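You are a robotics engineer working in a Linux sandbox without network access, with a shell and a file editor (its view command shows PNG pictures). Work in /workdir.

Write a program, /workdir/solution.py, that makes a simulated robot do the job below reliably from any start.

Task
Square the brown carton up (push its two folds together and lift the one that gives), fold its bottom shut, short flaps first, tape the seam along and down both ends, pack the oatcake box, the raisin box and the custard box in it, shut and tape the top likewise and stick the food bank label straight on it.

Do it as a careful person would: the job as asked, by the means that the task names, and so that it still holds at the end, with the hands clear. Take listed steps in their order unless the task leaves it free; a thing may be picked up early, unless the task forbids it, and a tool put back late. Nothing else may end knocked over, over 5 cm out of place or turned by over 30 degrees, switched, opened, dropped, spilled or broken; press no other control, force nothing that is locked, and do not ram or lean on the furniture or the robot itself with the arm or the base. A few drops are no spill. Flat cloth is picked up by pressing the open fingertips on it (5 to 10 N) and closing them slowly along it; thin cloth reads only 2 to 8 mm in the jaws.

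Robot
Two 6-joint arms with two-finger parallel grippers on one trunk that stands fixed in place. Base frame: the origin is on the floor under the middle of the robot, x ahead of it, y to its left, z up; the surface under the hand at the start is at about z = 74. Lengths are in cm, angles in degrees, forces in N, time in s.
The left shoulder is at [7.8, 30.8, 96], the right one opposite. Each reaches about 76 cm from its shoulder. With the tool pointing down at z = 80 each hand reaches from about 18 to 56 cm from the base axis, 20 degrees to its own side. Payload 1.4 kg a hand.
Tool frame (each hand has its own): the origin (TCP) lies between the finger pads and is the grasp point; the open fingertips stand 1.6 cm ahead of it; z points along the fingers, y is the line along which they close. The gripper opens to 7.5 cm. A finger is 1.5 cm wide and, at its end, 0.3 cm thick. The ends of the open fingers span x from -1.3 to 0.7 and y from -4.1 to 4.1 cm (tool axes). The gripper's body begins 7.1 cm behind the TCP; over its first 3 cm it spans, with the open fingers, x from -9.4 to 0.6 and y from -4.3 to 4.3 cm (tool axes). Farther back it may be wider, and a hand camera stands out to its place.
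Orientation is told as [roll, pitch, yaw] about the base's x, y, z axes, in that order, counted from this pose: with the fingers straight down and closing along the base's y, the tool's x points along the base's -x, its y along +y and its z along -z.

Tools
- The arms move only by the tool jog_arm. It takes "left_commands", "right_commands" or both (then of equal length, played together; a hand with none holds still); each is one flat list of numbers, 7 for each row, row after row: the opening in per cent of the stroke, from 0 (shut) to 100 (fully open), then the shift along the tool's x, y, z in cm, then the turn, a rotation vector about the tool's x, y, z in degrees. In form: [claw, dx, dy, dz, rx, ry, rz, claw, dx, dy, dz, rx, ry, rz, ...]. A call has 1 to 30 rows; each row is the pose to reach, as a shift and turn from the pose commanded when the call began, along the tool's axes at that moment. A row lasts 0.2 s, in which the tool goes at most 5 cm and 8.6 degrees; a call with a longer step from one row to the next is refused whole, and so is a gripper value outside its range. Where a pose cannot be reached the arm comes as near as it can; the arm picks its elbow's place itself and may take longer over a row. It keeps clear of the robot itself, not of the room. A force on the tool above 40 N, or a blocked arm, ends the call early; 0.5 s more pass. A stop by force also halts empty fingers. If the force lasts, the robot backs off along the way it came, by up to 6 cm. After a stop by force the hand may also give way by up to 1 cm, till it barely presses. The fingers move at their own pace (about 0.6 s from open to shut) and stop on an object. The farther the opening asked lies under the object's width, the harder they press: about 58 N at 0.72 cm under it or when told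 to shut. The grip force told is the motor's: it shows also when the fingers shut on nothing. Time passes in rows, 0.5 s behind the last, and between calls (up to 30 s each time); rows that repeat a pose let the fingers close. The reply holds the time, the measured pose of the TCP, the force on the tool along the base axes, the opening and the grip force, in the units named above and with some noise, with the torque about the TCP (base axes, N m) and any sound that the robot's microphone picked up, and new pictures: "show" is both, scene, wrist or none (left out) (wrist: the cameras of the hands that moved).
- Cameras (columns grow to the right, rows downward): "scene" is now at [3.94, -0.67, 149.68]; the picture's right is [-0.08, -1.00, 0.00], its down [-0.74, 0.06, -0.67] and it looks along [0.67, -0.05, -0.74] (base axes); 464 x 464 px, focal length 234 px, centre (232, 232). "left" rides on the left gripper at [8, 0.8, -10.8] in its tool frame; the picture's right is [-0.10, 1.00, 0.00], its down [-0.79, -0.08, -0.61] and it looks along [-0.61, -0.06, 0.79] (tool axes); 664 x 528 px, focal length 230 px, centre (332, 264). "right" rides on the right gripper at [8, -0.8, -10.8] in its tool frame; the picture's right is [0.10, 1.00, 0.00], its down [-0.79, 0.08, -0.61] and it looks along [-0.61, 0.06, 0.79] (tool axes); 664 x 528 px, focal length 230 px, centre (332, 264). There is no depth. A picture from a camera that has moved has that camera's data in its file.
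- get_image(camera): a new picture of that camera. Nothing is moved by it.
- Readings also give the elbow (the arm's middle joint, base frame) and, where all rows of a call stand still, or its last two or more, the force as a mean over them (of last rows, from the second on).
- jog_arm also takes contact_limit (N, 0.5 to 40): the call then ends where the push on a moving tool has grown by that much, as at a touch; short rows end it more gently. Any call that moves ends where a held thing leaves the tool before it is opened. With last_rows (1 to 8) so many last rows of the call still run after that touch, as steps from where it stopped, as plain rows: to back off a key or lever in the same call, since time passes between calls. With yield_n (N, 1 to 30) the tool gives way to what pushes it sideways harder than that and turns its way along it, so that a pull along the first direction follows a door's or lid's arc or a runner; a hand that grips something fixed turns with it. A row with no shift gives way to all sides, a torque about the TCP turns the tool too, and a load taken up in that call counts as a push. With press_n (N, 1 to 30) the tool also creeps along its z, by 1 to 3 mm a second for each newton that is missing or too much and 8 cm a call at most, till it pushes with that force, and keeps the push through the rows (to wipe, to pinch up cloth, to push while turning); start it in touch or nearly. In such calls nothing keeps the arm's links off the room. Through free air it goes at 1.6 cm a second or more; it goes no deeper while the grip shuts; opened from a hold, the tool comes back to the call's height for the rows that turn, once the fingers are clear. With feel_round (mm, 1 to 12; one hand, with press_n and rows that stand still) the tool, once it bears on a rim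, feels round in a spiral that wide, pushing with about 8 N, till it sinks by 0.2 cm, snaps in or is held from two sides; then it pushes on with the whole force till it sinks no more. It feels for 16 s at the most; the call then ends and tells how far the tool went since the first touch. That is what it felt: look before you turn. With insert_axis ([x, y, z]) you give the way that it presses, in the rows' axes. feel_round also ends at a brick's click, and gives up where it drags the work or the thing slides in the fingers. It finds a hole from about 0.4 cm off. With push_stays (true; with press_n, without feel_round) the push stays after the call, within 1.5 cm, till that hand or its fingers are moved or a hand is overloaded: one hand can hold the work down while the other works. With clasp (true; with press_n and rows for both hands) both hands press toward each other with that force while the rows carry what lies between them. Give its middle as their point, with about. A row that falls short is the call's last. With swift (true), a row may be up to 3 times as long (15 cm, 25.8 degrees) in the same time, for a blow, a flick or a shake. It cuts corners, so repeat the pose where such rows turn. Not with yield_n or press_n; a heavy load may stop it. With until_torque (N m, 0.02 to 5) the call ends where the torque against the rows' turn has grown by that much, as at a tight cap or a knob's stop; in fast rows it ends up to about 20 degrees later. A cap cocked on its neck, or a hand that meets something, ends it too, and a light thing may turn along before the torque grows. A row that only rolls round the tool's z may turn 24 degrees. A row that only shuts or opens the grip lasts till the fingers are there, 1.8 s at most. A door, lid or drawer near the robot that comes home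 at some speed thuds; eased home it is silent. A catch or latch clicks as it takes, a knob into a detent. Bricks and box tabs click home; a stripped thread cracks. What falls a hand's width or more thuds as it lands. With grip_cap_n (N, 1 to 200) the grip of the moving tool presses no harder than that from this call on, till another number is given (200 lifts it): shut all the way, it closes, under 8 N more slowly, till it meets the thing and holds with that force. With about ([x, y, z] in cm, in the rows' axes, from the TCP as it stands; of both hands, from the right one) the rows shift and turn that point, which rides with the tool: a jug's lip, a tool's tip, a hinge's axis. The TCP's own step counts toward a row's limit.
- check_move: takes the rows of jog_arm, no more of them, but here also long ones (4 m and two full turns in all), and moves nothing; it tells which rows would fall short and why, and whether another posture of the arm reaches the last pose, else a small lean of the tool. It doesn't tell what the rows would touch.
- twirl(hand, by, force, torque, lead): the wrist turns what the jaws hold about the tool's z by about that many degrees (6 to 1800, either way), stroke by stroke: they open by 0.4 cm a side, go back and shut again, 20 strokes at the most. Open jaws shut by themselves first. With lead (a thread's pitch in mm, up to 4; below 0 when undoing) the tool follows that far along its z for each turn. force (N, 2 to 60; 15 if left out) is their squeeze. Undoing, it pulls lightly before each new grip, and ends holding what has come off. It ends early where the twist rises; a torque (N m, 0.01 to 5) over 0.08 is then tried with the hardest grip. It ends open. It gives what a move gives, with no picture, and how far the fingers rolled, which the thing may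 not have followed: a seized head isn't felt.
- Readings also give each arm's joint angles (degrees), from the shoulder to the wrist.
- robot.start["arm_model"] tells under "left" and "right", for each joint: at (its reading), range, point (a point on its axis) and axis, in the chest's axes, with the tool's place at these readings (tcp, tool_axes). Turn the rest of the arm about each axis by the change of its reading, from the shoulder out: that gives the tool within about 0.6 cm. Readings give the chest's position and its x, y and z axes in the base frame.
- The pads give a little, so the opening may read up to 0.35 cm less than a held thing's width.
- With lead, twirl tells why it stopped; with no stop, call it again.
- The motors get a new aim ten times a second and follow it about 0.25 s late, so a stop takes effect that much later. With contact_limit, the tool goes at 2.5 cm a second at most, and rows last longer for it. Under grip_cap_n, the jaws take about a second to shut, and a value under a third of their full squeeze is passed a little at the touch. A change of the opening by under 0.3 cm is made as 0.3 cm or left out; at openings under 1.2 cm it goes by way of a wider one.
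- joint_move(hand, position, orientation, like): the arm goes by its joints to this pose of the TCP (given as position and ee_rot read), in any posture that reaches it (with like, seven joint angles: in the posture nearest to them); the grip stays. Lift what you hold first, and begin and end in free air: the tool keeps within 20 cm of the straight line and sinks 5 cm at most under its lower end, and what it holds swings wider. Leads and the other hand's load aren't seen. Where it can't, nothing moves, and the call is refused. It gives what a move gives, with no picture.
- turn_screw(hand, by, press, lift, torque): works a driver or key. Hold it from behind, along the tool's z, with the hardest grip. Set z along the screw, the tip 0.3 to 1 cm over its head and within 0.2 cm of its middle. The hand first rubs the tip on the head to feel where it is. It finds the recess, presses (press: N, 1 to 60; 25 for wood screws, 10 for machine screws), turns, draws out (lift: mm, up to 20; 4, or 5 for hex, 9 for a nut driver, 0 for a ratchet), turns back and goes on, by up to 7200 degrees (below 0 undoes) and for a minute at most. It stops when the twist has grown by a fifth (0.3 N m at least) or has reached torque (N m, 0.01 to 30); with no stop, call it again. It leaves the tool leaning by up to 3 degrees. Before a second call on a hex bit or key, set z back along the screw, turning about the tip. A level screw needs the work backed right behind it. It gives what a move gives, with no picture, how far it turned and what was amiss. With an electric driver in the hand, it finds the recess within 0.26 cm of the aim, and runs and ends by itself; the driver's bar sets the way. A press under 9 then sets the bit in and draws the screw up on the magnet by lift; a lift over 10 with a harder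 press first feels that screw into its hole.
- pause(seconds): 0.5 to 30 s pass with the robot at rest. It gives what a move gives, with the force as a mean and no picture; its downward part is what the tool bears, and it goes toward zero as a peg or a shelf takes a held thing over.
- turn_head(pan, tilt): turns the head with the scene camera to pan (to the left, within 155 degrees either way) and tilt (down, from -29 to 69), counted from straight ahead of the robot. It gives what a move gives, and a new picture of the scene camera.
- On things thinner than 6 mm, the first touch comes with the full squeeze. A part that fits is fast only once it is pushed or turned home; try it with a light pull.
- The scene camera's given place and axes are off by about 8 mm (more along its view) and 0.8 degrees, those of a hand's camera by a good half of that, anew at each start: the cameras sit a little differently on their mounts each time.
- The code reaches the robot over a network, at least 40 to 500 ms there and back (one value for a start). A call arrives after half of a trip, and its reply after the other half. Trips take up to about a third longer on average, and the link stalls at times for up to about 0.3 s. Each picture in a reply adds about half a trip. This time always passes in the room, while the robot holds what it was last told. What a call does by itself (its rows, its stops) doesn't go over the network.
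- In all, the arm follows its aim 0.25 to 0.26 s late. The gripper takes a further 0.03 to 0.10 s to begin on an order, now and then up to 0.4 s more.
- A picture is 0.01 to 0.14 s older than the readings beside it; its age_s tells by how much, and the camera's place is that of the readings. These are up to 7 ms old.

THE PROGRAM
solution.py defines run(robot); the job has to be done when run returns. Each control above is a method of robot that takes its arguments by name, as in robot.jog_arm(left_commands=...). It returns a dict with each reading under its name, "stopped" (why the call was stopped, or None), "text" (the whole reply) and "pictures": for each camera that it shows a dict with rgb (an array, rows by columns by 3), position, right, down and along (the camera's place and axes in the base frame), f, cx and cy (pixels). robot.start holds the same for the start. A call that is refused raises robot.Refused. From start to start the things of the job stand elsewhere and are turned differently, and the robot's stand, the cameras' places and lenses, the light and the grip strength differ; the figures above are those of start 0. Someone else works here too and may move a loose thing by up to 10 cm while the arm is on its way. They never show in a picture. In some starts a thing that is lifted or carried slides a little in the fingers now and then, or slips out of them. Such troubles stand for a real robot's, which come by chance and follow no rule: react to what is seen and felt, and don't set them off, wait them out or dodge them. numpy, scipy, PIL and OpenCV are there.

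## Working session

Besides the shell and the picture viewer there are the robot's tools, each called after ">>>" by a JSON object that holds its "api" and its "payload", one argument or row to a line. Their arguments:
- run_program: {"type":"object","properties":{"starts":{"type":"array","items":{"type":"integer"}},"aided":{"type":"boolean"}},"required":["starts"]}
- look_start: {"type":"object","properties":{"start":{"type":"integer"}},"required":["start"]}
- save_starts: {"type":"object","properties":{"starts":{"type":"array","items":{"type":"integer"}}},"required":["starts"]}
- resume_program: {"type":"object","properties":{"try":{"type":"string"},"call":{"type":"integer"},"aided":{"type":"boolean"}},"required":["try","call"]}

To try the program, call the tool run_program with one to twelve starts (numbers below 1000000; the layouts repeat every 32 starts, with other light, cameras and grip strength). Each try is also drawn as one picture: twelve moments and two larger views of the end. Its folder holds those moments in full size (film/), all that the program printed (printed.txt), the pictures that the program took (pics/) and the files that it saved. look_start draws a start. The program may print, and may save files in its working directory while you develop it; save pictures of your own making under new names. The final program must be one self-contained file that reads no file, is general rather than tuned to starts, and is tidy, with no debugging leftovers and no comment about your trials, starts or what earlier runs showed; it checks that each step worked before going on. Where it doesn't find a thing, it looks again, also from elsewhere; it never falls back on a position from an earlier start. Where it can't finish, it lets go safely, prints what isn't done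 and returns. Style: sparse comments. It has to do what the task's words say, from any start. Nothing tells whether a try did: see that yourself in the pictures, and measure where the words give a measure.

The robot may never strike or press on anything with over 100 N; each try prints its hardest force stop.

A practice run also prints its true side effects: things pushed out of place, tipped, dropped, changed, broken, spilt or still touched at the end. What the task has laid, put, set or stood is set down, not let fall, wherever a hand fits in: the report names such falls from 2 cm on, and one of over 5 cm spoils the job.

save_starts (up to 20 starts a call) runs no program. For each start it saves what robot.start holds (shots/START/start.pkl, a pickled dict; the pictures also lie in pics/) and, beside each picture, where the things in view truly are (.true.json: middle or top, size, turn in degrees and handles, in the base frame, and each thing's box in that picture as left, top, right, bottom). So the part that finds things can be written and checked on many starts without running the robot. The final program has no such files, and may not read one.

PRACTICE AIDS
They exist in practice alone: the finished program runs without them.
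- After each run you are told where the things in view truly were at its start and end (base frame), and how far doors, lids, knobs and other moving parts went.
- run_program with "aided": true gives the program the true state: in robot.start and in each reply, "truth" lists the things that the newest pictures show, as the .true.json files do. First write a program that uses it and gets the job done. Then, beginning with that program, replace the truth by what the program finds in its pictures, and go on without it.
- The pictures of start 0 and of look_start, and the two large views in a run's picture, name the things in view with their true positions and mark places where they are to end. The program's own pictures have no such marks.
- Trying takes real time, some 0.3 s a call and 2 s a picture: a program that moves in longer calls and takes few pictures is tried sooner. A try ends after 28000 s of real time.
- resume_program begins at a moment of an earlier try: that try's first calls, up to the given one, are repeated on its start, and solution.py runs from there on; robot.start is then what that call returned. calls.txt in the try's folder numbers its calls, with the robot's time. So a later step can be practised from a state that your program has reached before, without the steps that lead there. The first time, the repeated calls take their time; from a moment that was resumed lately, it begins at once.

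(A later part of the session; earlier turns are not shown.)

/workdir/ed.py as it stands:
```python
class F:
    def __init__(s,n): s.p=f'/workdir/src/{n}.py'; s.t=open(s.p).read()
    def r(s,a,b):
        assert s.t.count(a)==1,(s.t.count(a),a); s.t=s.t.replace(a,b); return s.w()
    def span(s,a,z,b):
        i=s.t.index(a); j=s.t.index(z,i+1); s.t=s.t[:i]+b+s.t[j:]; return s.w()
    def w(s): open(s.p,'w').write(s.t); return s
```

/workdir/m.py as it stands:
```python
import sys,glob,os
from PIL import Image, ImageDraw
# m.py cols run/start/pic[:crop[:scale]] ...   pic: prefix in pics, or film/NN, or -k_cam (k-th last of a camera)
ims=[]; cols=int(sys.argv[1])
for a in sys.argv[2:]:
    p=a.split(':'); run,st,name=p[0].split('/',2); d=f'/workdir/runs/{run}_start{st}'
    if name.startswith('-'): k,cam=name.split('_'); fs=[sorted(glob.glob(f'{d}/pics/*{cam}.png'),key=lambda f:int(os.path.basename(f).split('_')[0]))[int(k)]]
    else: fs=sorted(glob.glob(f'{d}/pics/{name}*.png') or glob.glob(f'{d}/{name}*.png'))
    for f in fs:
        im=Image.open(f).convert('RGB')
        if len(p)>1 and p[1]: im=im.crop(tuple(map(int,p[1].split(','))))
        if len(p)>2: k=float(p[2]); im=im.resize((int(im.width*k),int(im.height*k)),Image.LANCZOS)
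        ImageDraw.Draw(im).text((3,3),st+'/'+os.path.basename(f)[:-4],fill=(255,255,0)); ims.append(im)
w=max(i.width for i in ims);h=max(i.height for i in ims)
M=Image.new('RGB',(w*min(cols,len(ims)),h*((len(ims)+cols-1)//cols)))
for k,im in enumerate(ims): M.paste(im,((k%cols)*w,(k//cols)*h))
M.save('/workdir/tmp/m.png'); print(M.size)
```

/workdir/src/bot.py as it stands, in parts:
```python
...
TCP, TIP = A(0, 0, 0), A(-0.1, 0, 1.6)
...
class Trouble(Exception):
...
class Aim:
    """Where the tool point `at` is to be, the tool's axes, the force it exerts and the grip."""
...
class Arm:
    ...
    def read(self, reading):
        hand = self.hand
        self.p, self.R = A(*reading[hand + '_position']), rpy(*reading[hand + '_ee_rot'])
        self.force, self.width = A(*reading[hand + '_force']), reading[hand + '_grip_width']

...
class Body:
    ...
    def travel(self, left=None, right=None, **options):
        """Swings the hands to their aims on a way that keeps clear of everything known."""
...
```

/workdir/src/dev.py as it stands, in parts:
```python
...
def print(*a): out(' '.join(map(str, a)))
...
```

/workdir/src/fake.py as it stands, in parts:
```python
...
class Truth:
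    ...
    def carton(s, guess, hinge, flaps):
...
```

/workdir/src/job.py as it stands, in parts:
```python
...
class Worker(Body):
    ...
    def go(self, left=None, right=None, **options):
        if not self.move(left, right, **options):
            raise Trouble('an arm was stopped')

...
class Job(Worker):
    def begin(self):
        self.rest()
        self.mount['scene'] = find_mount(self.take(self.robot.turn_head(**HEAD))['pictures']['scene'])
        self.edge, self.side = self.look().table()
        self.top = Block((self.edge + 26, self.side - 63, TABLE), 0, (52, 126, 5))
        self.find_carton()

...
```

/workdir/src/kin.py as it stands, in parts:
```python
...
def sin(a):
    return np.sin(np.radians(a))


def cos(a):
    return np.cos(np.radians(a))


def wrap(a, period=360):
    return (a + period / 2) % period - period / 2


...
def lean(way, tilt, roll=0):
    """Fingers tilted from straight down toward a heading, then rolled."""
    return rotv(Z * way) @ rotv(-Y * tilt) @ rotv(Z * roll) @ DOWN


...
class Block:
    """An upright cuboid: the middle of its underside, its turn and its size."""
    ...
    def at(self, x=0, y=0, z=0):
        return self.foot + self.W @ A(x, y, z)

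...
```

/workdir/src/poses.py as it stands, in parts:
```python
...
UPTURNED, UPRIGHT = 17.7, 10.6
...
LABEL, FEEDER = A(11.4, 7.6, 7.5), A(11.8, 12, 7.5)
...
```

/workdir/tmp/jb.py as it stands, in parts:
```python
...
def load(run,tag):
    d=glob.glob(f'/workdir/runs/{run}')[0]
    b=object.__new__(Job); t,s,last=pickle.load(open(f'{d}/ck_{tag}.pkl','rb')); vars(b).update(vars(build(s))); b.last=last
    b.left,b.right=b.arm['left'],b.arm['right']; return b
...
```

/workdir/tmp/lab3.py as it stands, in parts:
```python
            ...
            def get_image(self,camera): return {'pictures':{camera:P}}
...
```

View /workdir/tmp/m.png

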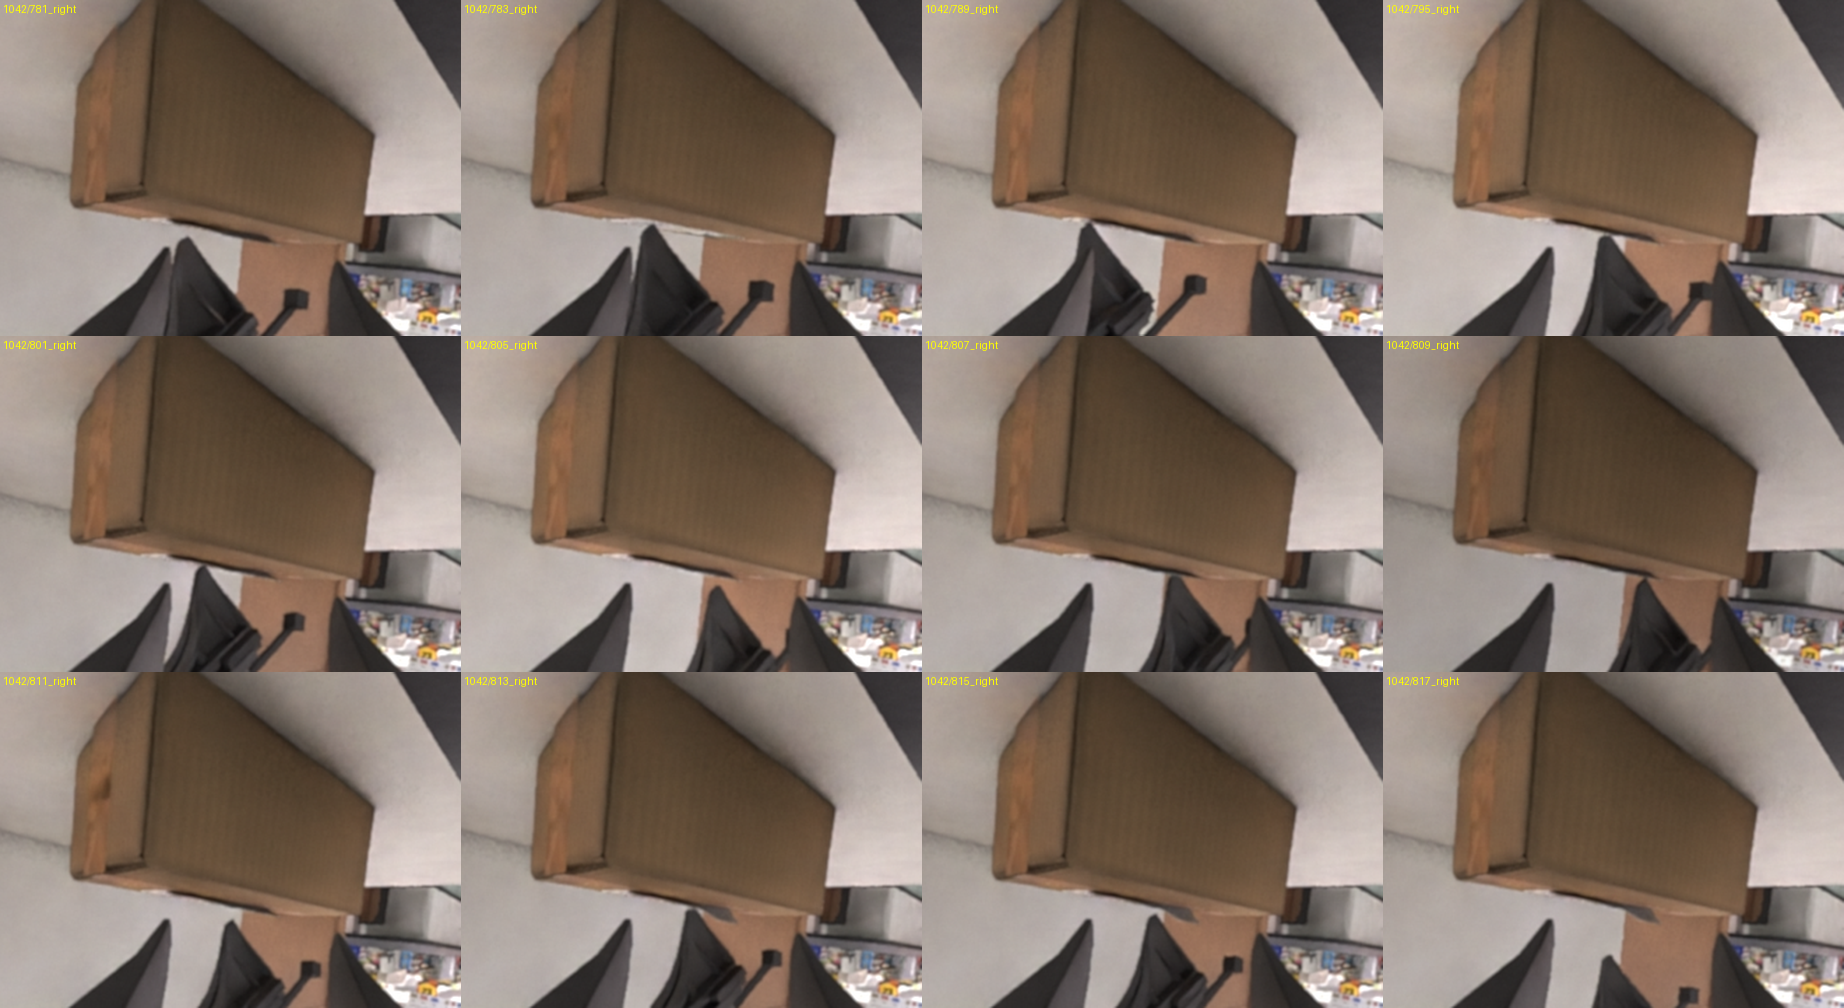

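```bash
cd /workdir && python3 - <<'E'
import glob,re,pickle
rows=[]
for f in sorted(glob.glob('/workdir/runs/*_start*/ck_smooth.pkl')):
    out=[f.split('/')[3]]
    try:
        for tag in ('label','smooth'):
            T={t['name']:t for t in pickle.load(open(f.replace('smooth',tag),'rb'))[2].get('truth',[])}
            L=T.get('food bank label'); a=T.get('brown carton front top flap'); b=T.get('brown carton back top flap')
            if not(L and a and b): out.append('-'); continue
            near,far=sorted((a,b),key=lambda t:t['centre'][0])
            out.append(f"z{L['centre'][2]} t{L['tilt']} dx{L['centre'][0]-(near['centre'][0]+far['centre'][0])/2:.1f} near{near['now']} far{far['now']} {'F' if far is a else 'B'} {L['size']}")
    except Exception as e: out.append(str(e)[:30])
    print(*out,sep=' | ')
E
```

```text
096_start0 | z84.5 t0 dx1.8 near90.2 far90.1 F [7.6, 11.4, 0.0] | z84.5 t0 dx1.8 near90.2 far90.1 F [7.6, 11.4, 0.0]
108_start21 | z84.6 t0 dx2.4 near89.9 far90.3 F [7.6, 11.4, 0.0] | z84.5 t0 dx2.4 near89.9 far90.3 F [7.6, 11.4, 0.0]
108_start8 | z84.6 t0 dx2.5 near89.8 far90.2 F [7.6, 11.4, 0.0] | z84.5 t0 dx2.5 near89.8 far90.2 F [7.6, 11.4, 0.0]
119_start1 | z84.5 t0 dx1.9 near90.1 far90.3 F [7.6, 11.4, 0.0] | z84.5 t0 dx1.9 near90.1 far90.3 F [7.6, 11.4, 0.0]
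119_start17 | z84.6 t0 dx2.1 near89.9 far90.3 F [7.6, 11.4, 0.0] | z84.6 t0 dx2.1 near89.9 far90.3 F [7.6, 11.4, 0.0]
119_start2 | z84.6 t0 dx2.6 near89.6 far90.0 F [7.6, 11.4, 0.0] | z84.6 t0 dx2.6 near89.6 far90.0 F [7.6, 11.4, 0.0]
119_start25 | z84.6 t0 dx1.3 near90.2 far90.2 F [7.6, 11.4, 0.0] | z84.5 t0 dx1.2 near90.2 far90.2 F [7.6, 11.4, 0.0]
119_start26 | z84.6 t0 dx2.3 near90.1 far90.3 F [7.6, 11.4, 0.0] | z84.5 t0 dx2.2 near90.1 far90.3 F [7.6, 11.4, 0.0]
119_start9 | z84.6 t0 dx2.6 near90.3 far90.1 F [7.6, 11.4, 0.0] | z84.5 t0 dx2.6 near90.2 far90.1 F [7.6, 11.4, 0.0]
126_start20 | z84.5 t0 dx2.2 near90.0 far90.0 F [7.6, 11.4, 0.0] | z84.5 t0 dx2.4 near89.9 far90.0 F [7.6, 11.4, 0.0]
127_start10 | z84.6 t0 dx2.8 near89.1 far90.0 F [7.6, 11.4, 0.0] | z84.6 t0 dx2.8 near89.1 far90.0 F [7.6, 11.4, 0.0]
127_start14 | z84.5 t0 dx2.2 near89.9 far90.0 F [7.6, 11.4, 0.0] | z84.5 t0 dx2.2 near89.9 far90.0 F [7.6, 11.4, 0.0]
127_start29 | z84.5 t0 dx1.8 near90.0 far90.2 F [7.6, 11.4, 0.0] | z84.5 t0 dx1.8 near90.0 far90.2 F [7.6, 11.4, 0.0]
127_start4 | z84.6 t0 dx2.4 near89.6 far90.3 F [7.6, 11.4, 0.0] | z84.6 t0 dx2.4 near89.6 far90.3 F [7.6, 11.4, 0.0]
142_start12 | z84.7 t0 dx2.3 near89.1 far90.0 F [7.6, 11.4, 0.0] | z84.7 t0 dx2.3 near89.1 far90.0 F [7.6, 11.4, 0.0]
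142_start16 | z84.6 t0 dx2.8 near90.0 far89.9 F [7.6, 11.4, 0.0] | z84.5 t0 dx2.8 near90.0 far89.9 F [7.6, 11.4, 0.0]
142_start19 | z84.5 t0 dx2.0 near90.1 far90.1 F [7.6, 11.4, 0.0] | z84.5 t0 dx2.0 near90.1 far90.1 F [7.6, 11.4, 0.0]
142_start24 | z84.6 t0 dx2.9 near90.0 far90.0 F [7.6, 11.4, 0.0] | z84.5 t0 dx3.1 near90.0 far90.0 F [7.6, 11.4, 0.0]
142_start27 | z84.5 t0 dx2.4 near90.2 far90.3 F [7.6, 11.4, 0.0] | z84.5 t0 dx2.4 near90.2 far90.3 F [7.6, 11.4, 0.0]
142_start28 | z84.8 t0 dx2.4 near88.3 far90.1 F [7.6, 11.4, 0.0] | z84.8 t0 dx2.4 near88.3 far90.0 F [7.6, 11.4, 0.0]
142_start3 | z84.6 t2 dx1.9 near89.2 far90.0 F [7.6, 11.4, 0.0] | z84.6 t2 dx1.9 near89.2 far90.0 F [7.6, 11.4, 0.0]
142_start5 | z84.8 t5 dx2.1 near89.1 far90.0 F [7.6, 11.4, 0.0] | z84.7 t2 dx2.0 near89.1 far90.0 F [7.6, 11.4, 0.0]
142_start6 | z84.5 t0 dx2.0 near90.0 far90.1 F [7.6, 11.4, 0.0] | z84.5 t0 dx2.0 near90.0 far90.1 F [7.6, 11.4, 0.0]
144_start18 | z84.8 t0 dx1.6 near89.4 far90.0 F [7.6, 11.4, 0.0] | z84.6 t0 dx1.8 near89.6 far90.0 F [7.6, 11.4, 0.0]
144_start23 | z84.6 t0 dx2.4 near90.0 far89.7 F [7.6, 11.4, 0.0] | z84.5 t0 dx2.4 near90.0 far89.7 F [7.6, 11.4, 0.0]
144_start24 | z84.6 t0 dx3.2 near90.0 far90.2 F [7.6, 11.4, 0.0] | z84.5 t0 dx3.2 near90.0 far90.1 F [7.6, 11.4, 0.0]
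144_start31 | z84.5 t0 dx3.0 near90.0 far89.9 F [7.6, 11.4, 0.0] | z84.5 t0 dx3.0 near90.0 far89.9 F [7.6, 11.4, 0.0]
144_start33 | z84.5 t0 dx1.9 near90.1 far90.3 F [7.6, 11.4, 0.0] | z84.5 t0 dx1.9 near90.2 far90.3 F [7.6, 11.4, 0.0]
144_start39 | z84.5 t0 dx2.2 near90.1 far90.3 F [7.6, 11.4, 0.0] | z84.5 t0 dx2.3 near90.1 far90.3 F [7.6, 11.4, 0.0]
144_start43 | z84.6 t0 dx2.5 near89.7 far90.0 F [7.6, 11.4, 0.0] | z84.5 t0 dx2.5 near89.7 far90.0 F [7.6, 11.4, 0.0]
144_start47 | z84.6 t0 dx2.1 near89.6 far90.0 F [7.6, 11.4, 0.0] | z84.6 t0 dx2.1 near89.6 far90.0 F [7.6, 11.4, 0.0]
144_start5 | z84.8 t3 dx2.0 near88.2 far90.1 F [7.6, 11.4, 0.0] | z84.8 t3 dx2.0 near88.2 far90.1 F [7.6, 11.4, 0.0]
144_start54 | z84.6 t0 dx1.5 near90.2 far90.2 F [7.6, 11.4, 0.0] | z84.5 t0 dx1.7 near90.2 far90.2 F [7.6, 11.4, 0.0]
144_start61 | z84.6 t3 dx1.8 near90.0 far89.6 F [7.6, 11.4, 0.0] | z84.5 t0 dx1.8 near90.0 far89.6 F [7.6, 11.4, 0.0]
147_start64 | z84.6 t0 dx2.1 near90.2 far90.0 F [7.6, 11.4, 0.0] | z84.5 t0 dx2.1 near90.2 far90.0 F [7.6, 11.4, 0.0]
147_start66 | z84.7 t0 dx2.5 near88.9 far90.0 F [7.6, 11.4, 0.0] | z84.7 t0 dx2.5 near88.9 far90.0 F [7.6, 11.4, 0.0]
147_start68 | z84.6 t0 dx2.5 near90.1 far90.3 F [7.6, 11.4, 0.0] | z84.5 t0 dx2.5 near90.1 far90.3 F [7.6, 11.4, 0.0]
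147_start72 | z84.6 t0 dx2.4 near89.1 far90.1 F [7.6, 11.4, 0.0] | z84.6 t0 dx2.4 near89.2 far90.1 F [7.6, 11.4, 0.0]
147_start73 | z84.5 t0 dx2.5 near90.3 far90.1 F [7.6, 11.4, 0.0] | z84.5 t0 dx2.5 near90.2 far90.1 F [7.6, 11.4, 0.0]
147_start74 | z84.5 t0 dx2.5 near90.0 far89.9 F [7.6, 11.4, 0.0] | z84.5 t0 dx2.5 near90.0 far90.0 F [7.6, 11.4, 0.0]
147_start77 | z84.5 t0 dx2.1 near90.2 far90.3 F [7.6, 11.4, 0.0] | z84.5 t0 dx2.1 near90.2 far90.3 F [7.6, 11.4, 0.0]
147_start78 | z84.6 t0 dx2.8 near89.8 far90.0 F [7.6, 11.4, 0.0] | z84.5 t0 dx2.8 near89.8 far90.0 F [7.6, 11.4, 0.0]
147_start84 | z84.8 t0 dx2.3 near88.2 far90.0 F [7.6, 11.4, 0.0] | z84.8 t0 dx2.3 near88.2 far90.0 F [7.6, 11.4, 0.0]
147_start94 | z84.5 t0 dx1.9 near89.9 far90.0 F [7.6, 11.4, 0.0] | z84.5 t0 dx1.9 near89.9 far90.0 F [7.6, 11.4, 0.0]
154_start113 | z84.5 t0 dx3.3 near90.0 far90.2 F [7.6, 11.4, 0.0] | z84.5 t0 dx3.1 near90.0 far90.1 F [7.6, 11.4, 0.0]
154_start65 | z84.5 t0 dx1.7 near90.1 far90.3 F [7.6, 11.4, 0.0] | z84.5 t0 dx1.7 near90.1 far90.3 F [7.6, 11.4, 0.0]
154_start67 | z84.9 t5 dx1.9 near89.0 far90.0 F [7.6, 11.4, 0.0] | z84.6 t3 dx1.8 near89.0 far90.0 F [7.6, 11.4, 0.0]
154_start70 | z84.5 t0 dx2.0 near90.0 far90.3 F [7.6, 11.4, 0.0] | z84.5 t0 dx2.0 near90.0 far90.3 F [7.6, 11.4, 0.0]
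154_start71 | z84.5 t0 dx2.2 near90.1 far90.3 F [7.6, 11.4, 0.0] | z84.5 t0 dx2.2 near90.1 far90.3 F [7.6, 11.4, 0.0]
154_start75 | z84.5 t0 dx2.4 near90.0 far90.1 F [7.6, 11.4, 0.0] | z84.5 t0 dx2.4 near90.0 far90.0 F [7.6, 11.4, 0.0]
154_start76 | z84.6 t0 dx2.0 near90.2 far90.1 F [7.6, 11.4, 0.0] | z84.5 t0 dx2.1 near90.2 far90.1 F [7.6, 11.4, 0.0]
154_start79 | z84.6 t0 dx2.4 near89.6 far90.2 F [7.6, 11.4, 0.0] | z84.6 t0 dx2.4 near89.6 far90.2 F [7.6, 11.4, 0.0]
154_start80 | z84.6 t0 dx2.9 near90.0 far90.2 F [7.6, 11.4, 0.0] | z84.5 t0 dx2.9 near90.0 far90.2 F [7.6, 11.4, 0.0]
154_start83 | z84.6 t0 dx2.2 near89.8 far90.0 F [7.6, 11.4, 0.0] | z84.5 t0 dx2.2 near89.8 far90.0 F [7.6, 11.4, 0.0]
154_start85 | z84.5 t0 dx2.4 near90.1 far90.3 F [7.6, 11.4, 0.0] | z84.5 t0 dx2.4 near90.1 far90.3 F [7.6, 11.4, 0.0]
154_start90 | z84.6 t0 dx2.5 near90.1 far90.3 F [7.6, 11.4, 0.0] | z84.5 t0 dx2.5 near90.1 far90.3 F [7.6, 11.4, 0.0]
```

```bash
cd /workdir && ls runs/165_start1042/film | tail -4; ls tmp/*.png | head -40; grep -ln "2\.6, 0" src_bak*/job.py runs/0[5-9]*/solution.py 2>/dev/null | head -3; for r in $(ls -d runs/0[89]*_start0 | tail -14); do echo $r $(grep -h "hover, place\|place = Block(carton.at" $r/solution.py | cut -c1-170); done
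```

```text
08_889s.png
09_1045s.png
10_1211s.png
11_1246s.png
tmp/lay0.png
tmp/lay1.png
tmp/m.png
tmp/m2.png
src_bak108/job.py
src_bak123/job.py
src_bak130/job.py
runs/089_start0
runs/090_start0
runs/096_start0
```

View /workdir/runs/165_start1042/film.png

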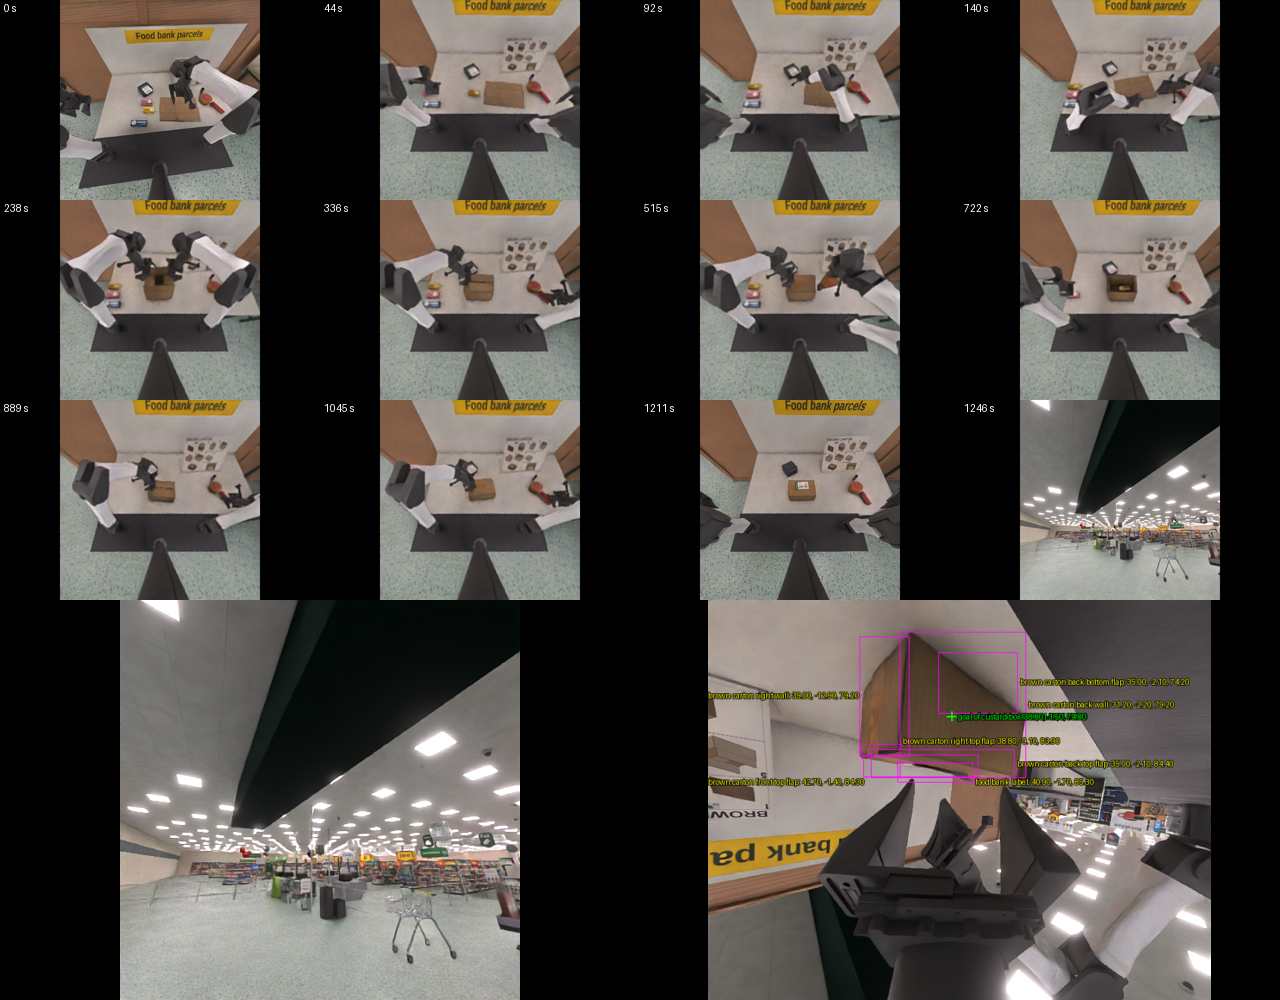

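```bash
cd /workdir && for r in runs/00[3-9]* runs/01[0-2]*; do echo $r $(ls $r/pics/*.png | wc -l) $(grep -c -i "sheet\|card\b" $r/solution.py); done; grep -l -i "sheet" runs/*/solution.py | head; grep -h "def stick_label" -A14 runs/096_start0/solution.py | cut -c1-200
```

```text
runs/003_start2 0 0
runs/004_start13 0 0
runs/005_start13 0 0
runs/006_start13 0 0
runs/007_start13 0 0
runs/008_start13 0 0
runs/009_start13 0 0
runs/010_start13 0 0
runs/011_start13 0 0
runs/012_start13 0 0
    def stick_label(self):
        limit = self.things['feeder'].corners()[:, 0].min() - 21
        carton = self.position(Block((max(min(39, limit), self.edge + 9, 33), -1, TABLE), 0, LABEL))
        hand, tilt = self.holder = self.holder or self.take_label()
        other, s = HANDS[hand == 'left'], SIDE[hand]
        hover, goal = (Block(carton.at(x, s * y, UPRIGHT + 0.2), carton.yaw, LABEL) for x, y in ((-2.5, 5), (2.6, 0)))
        self.travel(**{hand: stick_aim(hover, hand, tilt, -3, 11)})
        self.steady(hand)
        self.confirm_carton()
        end = Block(hover.at(0, -5.5 * s, 3), hover.yaw, LABEL)
        seen = self.sight.label_end(end, s)
        note(self, 'over', 'food bank label', carton.yaw, seen and seen.foot - end.foot, seen and seen.yaw)
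        self.arm[hand].held = self.holder = None
        if seen is None:
            self.arm[hand].paper = Falsels: cannot access 'runs/003_start2/pics/*.png': No such file or directory
ls: cannot access 'runs/004_start13/pics/*.png': No such file or directory
ls: cannot access 'runs/005_start13/pics/*.png': No such file or directory
ls: cannot access 'runs/006_start13/pics/*.png': No such file or directory
ls: cannot access 'runs/007_start13/pics/*.png': No such file or directory
ls: cannot access 'runs/008_start13/pics/*.png': No such file or directory
ls: cannot access 'runs/009_start13/pics/*.png': No such file or directory
ls: cannot access 'runs/010_start13/pics/*.png': No such file or directory
ls: cannot access 'runs/011_start13/pics/*.png': No such file or directory
ls: cannot access 'runs/012_start13/pics/*.png': No such file or directory
```

```bash
cd /workdir && df -h . | tail -1; cat > src/x4.py <<'E'
def run(robot):
    b = Job(robot); b.begin()
    b.travel(right=Aim((60, -32, 92), lean(0, 75), TCP, grip=100)); robot.get_image(camera='right')
    b.go(right=Aim((66, -40, 86), lean(0, 80), TCP, grip=100)); robot.get_image(camera='right')
    robot.turn_head(pan=150, tilt=-20)
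E
python3 mk.py x4
```

```text
/dev/vda        252G  8.1G   74G  10% /
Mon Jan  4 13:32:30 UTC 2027
undefined: set()
```

>>> {"api": "run_program", "payload": {
  "starts": [1042],
  "aided": true
}}

```text
start 1042: the program ran to its end; ended at 12 s after 9 calls; force stops 0; side effects: none; picture: runs/166_start1042/film.png
truly, at the start (base frame, cm): brown carton middle [38.9, -15.7, 74.2], turned -97.0 degrees; oatcake box middle [27.0, 14.4, 76.0], turned 83.0 degrees; brown carton inside top [34.5, -15.1, 81.8], turned -97.0 degrees; raisin box middle [38.3, 5.5, 75.8], turned -98.0 degrees; custard box middle [47.0, 7.4, 76.1], turned -91.0 degrees; food bank label middle [59.5, 6.6, 81.5], turned -56.0 degrees; brown carton left bottom flap middle [30.9, -11.2, 74.8], turned to 0.0 degrees (shut 90.0, open 0.0); brown carton front bottom flap middle [30.1, -14.6, 74.2], turned to 0.0 degrees (shut 90.0, open 0.0); brown carton left wall middle [39.3, -12.2, 74.8], turned to 2.0 degrees (shut 90.0, open 0.0); brown carton back bottom flap middle [28.3, -29.5, 75.1], turned to 0.0 degrees (shut 90.0, open 0.0); brown carton back wall middle [37.1, -30.6, 75.1], turned to 178.0 degrees (shut 90.0, open 0.0); brown carton left top flap middle [47.7, -13.2, 74.8], turned to 0.0 degrees (shut 90.0, open 0.0); brown carton front top flap middle [47.7, -16.7, 74.2], turned to 0.0 degrees (shut 90.0, open 0.0); brown carton back top flap middle [46.0, -31.6, 75.1], turned to 0.0 degrees (shut 90.0, open 0.0)
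truly, at the end (base frame, cm): brown carton middle [38.9, -15.7, 74.2], turned -97.0 degrees; oatcake box middle [27.0, 14.4, 76.0], turned 83.0 degrees; raisin box middle [38.3, 5.5, 75.8], turned -98.0 degrees; custard box middle [47.0, 7.4, 76.1], turned -91.0 degrees; food bank label middle [59.5, 6.6, 81.5], turned -56.0 degrees; carton leaflet middle [74.8, -43.5, 87.3], turned -86.0 degrees; brown carton back top flap middle [46.0, -31.6, 75.1], turned to 0.0 degrees (shut 90.0, open 0.0); brown carton front top flap middle [47.7, -16.7, 74.2], turned to 0.0 degrees (shut 90.0, open 0.0); brown carton left top flap middle [47.7, -13.2, 74.8], turned to 0.0 degrees (shut 90.0, open 0.0); brown carton left wall middle [39.3, -12.2, 74.8], turned to 2.0 degrees (shut 90.0, open 0.0)
truly, parts that move: brown carton left bottom flap turns from 90 (shut) to 0 (open) degrees: 0 at the start, 0 to 0 on the way, 0 at the end; brown carton front bottom flap turns from 90 (shut) to 0 (open) degrees: 0 at the start, 0 to 0 on the way, 0 at the end; brown carton left wall turns from 90 (shut) to 0 (open) degrees: 2 at the start, 2 to 2 on the way, 2 at the end; brown carton back bottom flap turns from 90 (shut) to 0 (open) degrees: 0 at the start, 0 to 0 on the way, 0 at the end; brown carton back wall turns from 90 (shut) to 0 (open) degrees: 178 at the start, 178 to 178 on the way, 178 at the end; brown carton left top flap turns from 90 (shut) to 0 (open) degrees: 0 at the start, 0 to 0 on the way, 0 at the end; brown carton front top flap turns from 90 (shut) to 0 (open) degrees: 0 at the start, 0 to 0 on the way, 0 at the end; brown carton back top flap turns from 90 (shut) to 0 (open) degrees: 0 at the start, 0 to 0 on the way, 0 at the end
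```

```bash
cd /workdir && python3 m.py 2 166/1042/-2_right::1.4 166/1042/-1_right::1.4
```

```text
(1858, 739)
```

View /workdir/tmp/m.png

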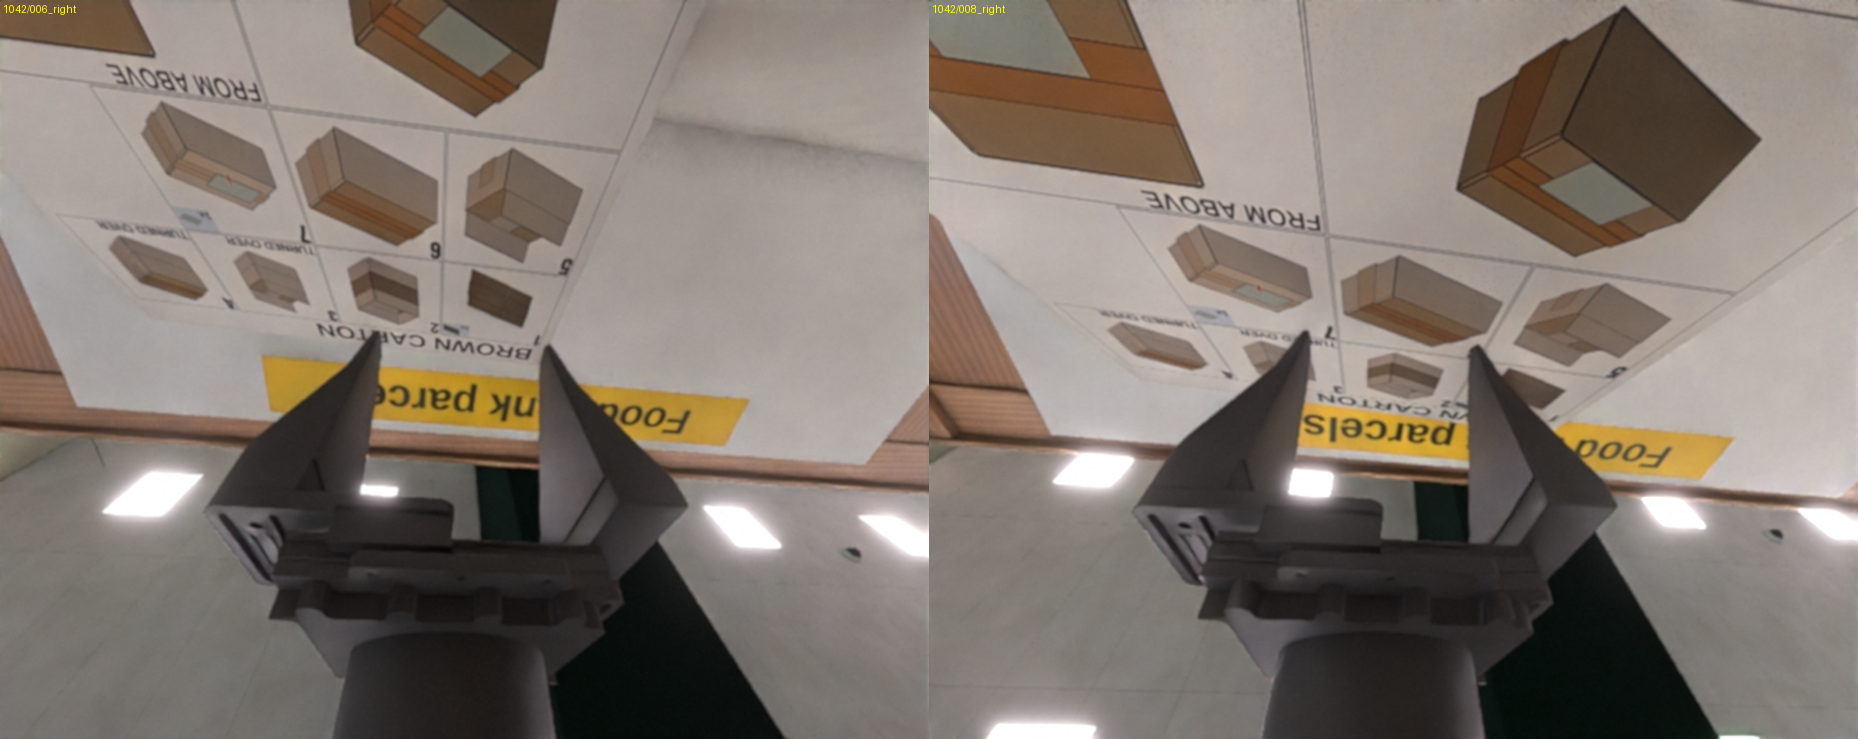

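```bash
cd /workdir && python3 - <<'E'
import glob,re,pickle,numpy as np
rows=[]
for f in sorted(glob.glob('/workdir/runs/*_start*/ck_smooth.pkl')):
    T={t['name']:t for t in pickle.load(open(f,'rb'))[2].get('truth',[])}
    L=T.get('food bank label'); a=T.get('brown carton front top flap'); b=T.get('brown carton back top flap')
    s=open(f.replace('ck_smooth.pkl','full.txt')).read()
    o=re.findall(r'\[over t\d+\] foo\[.*?\] y(\S+) t\d+ (\S+) \[ ?(\S+) +(\S+) .*?\] (\S+)',s); p=re.findall(r'\[pinch t\d+\] (\w+) (\d+)',s)
    if not o or not p: continue
    A=np.array; c=(A(a['centre'])+A(b['centre']))/2; w=T.get('brown carton'); yaw=np.radians(w['yaw']+90)
    ex=A([np.cos(yaw),np.sin(yaw),0])
    rows.append((p[-1][0]=='left',int(p[-1][1]),float(o[-1][2]),float(o[-1][3]),(float(o[-1][4])-float(o[-1][1])+45)%90-45,(A(L['centre'])-c)@ex,(L['yaw']-w['yaw']+45)%90-45))
R=np.array(rows); np.set_printoptions(precision=2,suppress=True)
for h in (0,1):
    r=R[R[:,0]==h]; print('left' if h else 'right',len(r),'mean',r.mean(0),'sd',r.std(0)); print(np.corrcoef(r[:,1:].T)[-2:])
    X=np.column_stack([np.ones(len(r)),r[:,2]]); k=np.linalg.lstsq(X,r[:,5],rcond=None)[0]; print(k,(r[:,5]-X@k).std(), 'yaw',r[:,6].min(),r[:,6].max())
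E
```

```text
right 23 mean [ 0.   54.7   0.47  0.34  0.13  2.36  1.  ] sd [0.   2.51 0.44 0.88 1.6  0.43 1.62]
[[-0.09  0.32 -0.45 -0.02  1.    0.18]
 [ 0.15 -0.07 -0.06  0.52  0.18  1.  ]]
[2.21 0.31] 0.40303251313708566 yaw -3.0 4.0
left 33 mean [ 1.   54.58  0.49 -0.17  1.19  2.24  1.39] sd [0.   2.95 0.49 0.75 1.52 0.36 1.95]
[[-0.13  0.41  0.2  -0.34  1.   -0.02]
 [ 0.18  0.36 -0.18  0.55 -0.02  1.  ]]
[2.1 0.3] 0.32731395146859565 yaw -2.0 5.0
```

```bash
cd /workdir && grep -n "def label_end" -A16 src/eyes.py; python3 - <<'E'
from ed import F
j=F('job')
j.r("""        hover, place = (Block(carton.at(x, s * y, UPRIGHT + 0.2), carton.yaw, LABEL) for x, y in ((-2.5, 5), (2.6, 0)))
""","""        hover = Block(carton.at(-2.5, 5 * s, UPRIGHT + 0.2), carton.yaw, LABEL)
""")
j.r("""            raise Trouble('the label is not in the hand')
""","""            raise Trouble('the label is not in the hand')
        place = Block(carton.at(3.35, 0, UPRIGHT + 0.2), carton.yaw - np.clip(0.6 * wrap(seen.yaw - carton.yaw, 90), -4, 4), LABEL)
""")
E
python3 mk.py tries=8
```

```text
460:    def label_end(self, guess, side):
461-        """The free end of the held label, against the card below it; the hand is on the given side."""
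462-        xs, ys = np.arange(-6, 6, 0.15), np.arange(-4, 4, 0.15)
463-        paper = 1 - self.share('card', [[guess.at(x, side * y) for y in ys] for x in xs])
464-        k = np.argmax(paper.sum(0) * 0.15 > 4.5)
465-        run = paper[:, k + 2:k + 6].mean(1) if 0 < k < len(ys) - 9 else xs * 0
466-        if not 6 < run.sum() * 0.15 < 9.5:
467-            return None
468-        middle = xs @ run / run.sum() - 0.5
469-        rows = np.abs(xs - middle) < 3.1
470-        slope, y = np.polyfit(xs[rows] - middle, side * (ys[k + 8] - paper[rows, :k + 8].sum(1) * 0.15), 1)
471-        return Block(guess.at(middle, y), guess.yaw + heading((1, slope)), LABEL)
472-
473-    def stuck_label(self, carton, place):
474-        def model(x, y, yaw):
475-            return [Block((x, y, place.foot[2]), yaw, (LABEL[1], LABEL[0], 0)).corners()]
476-
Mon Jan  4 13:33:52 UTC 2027
undefined: set()
```

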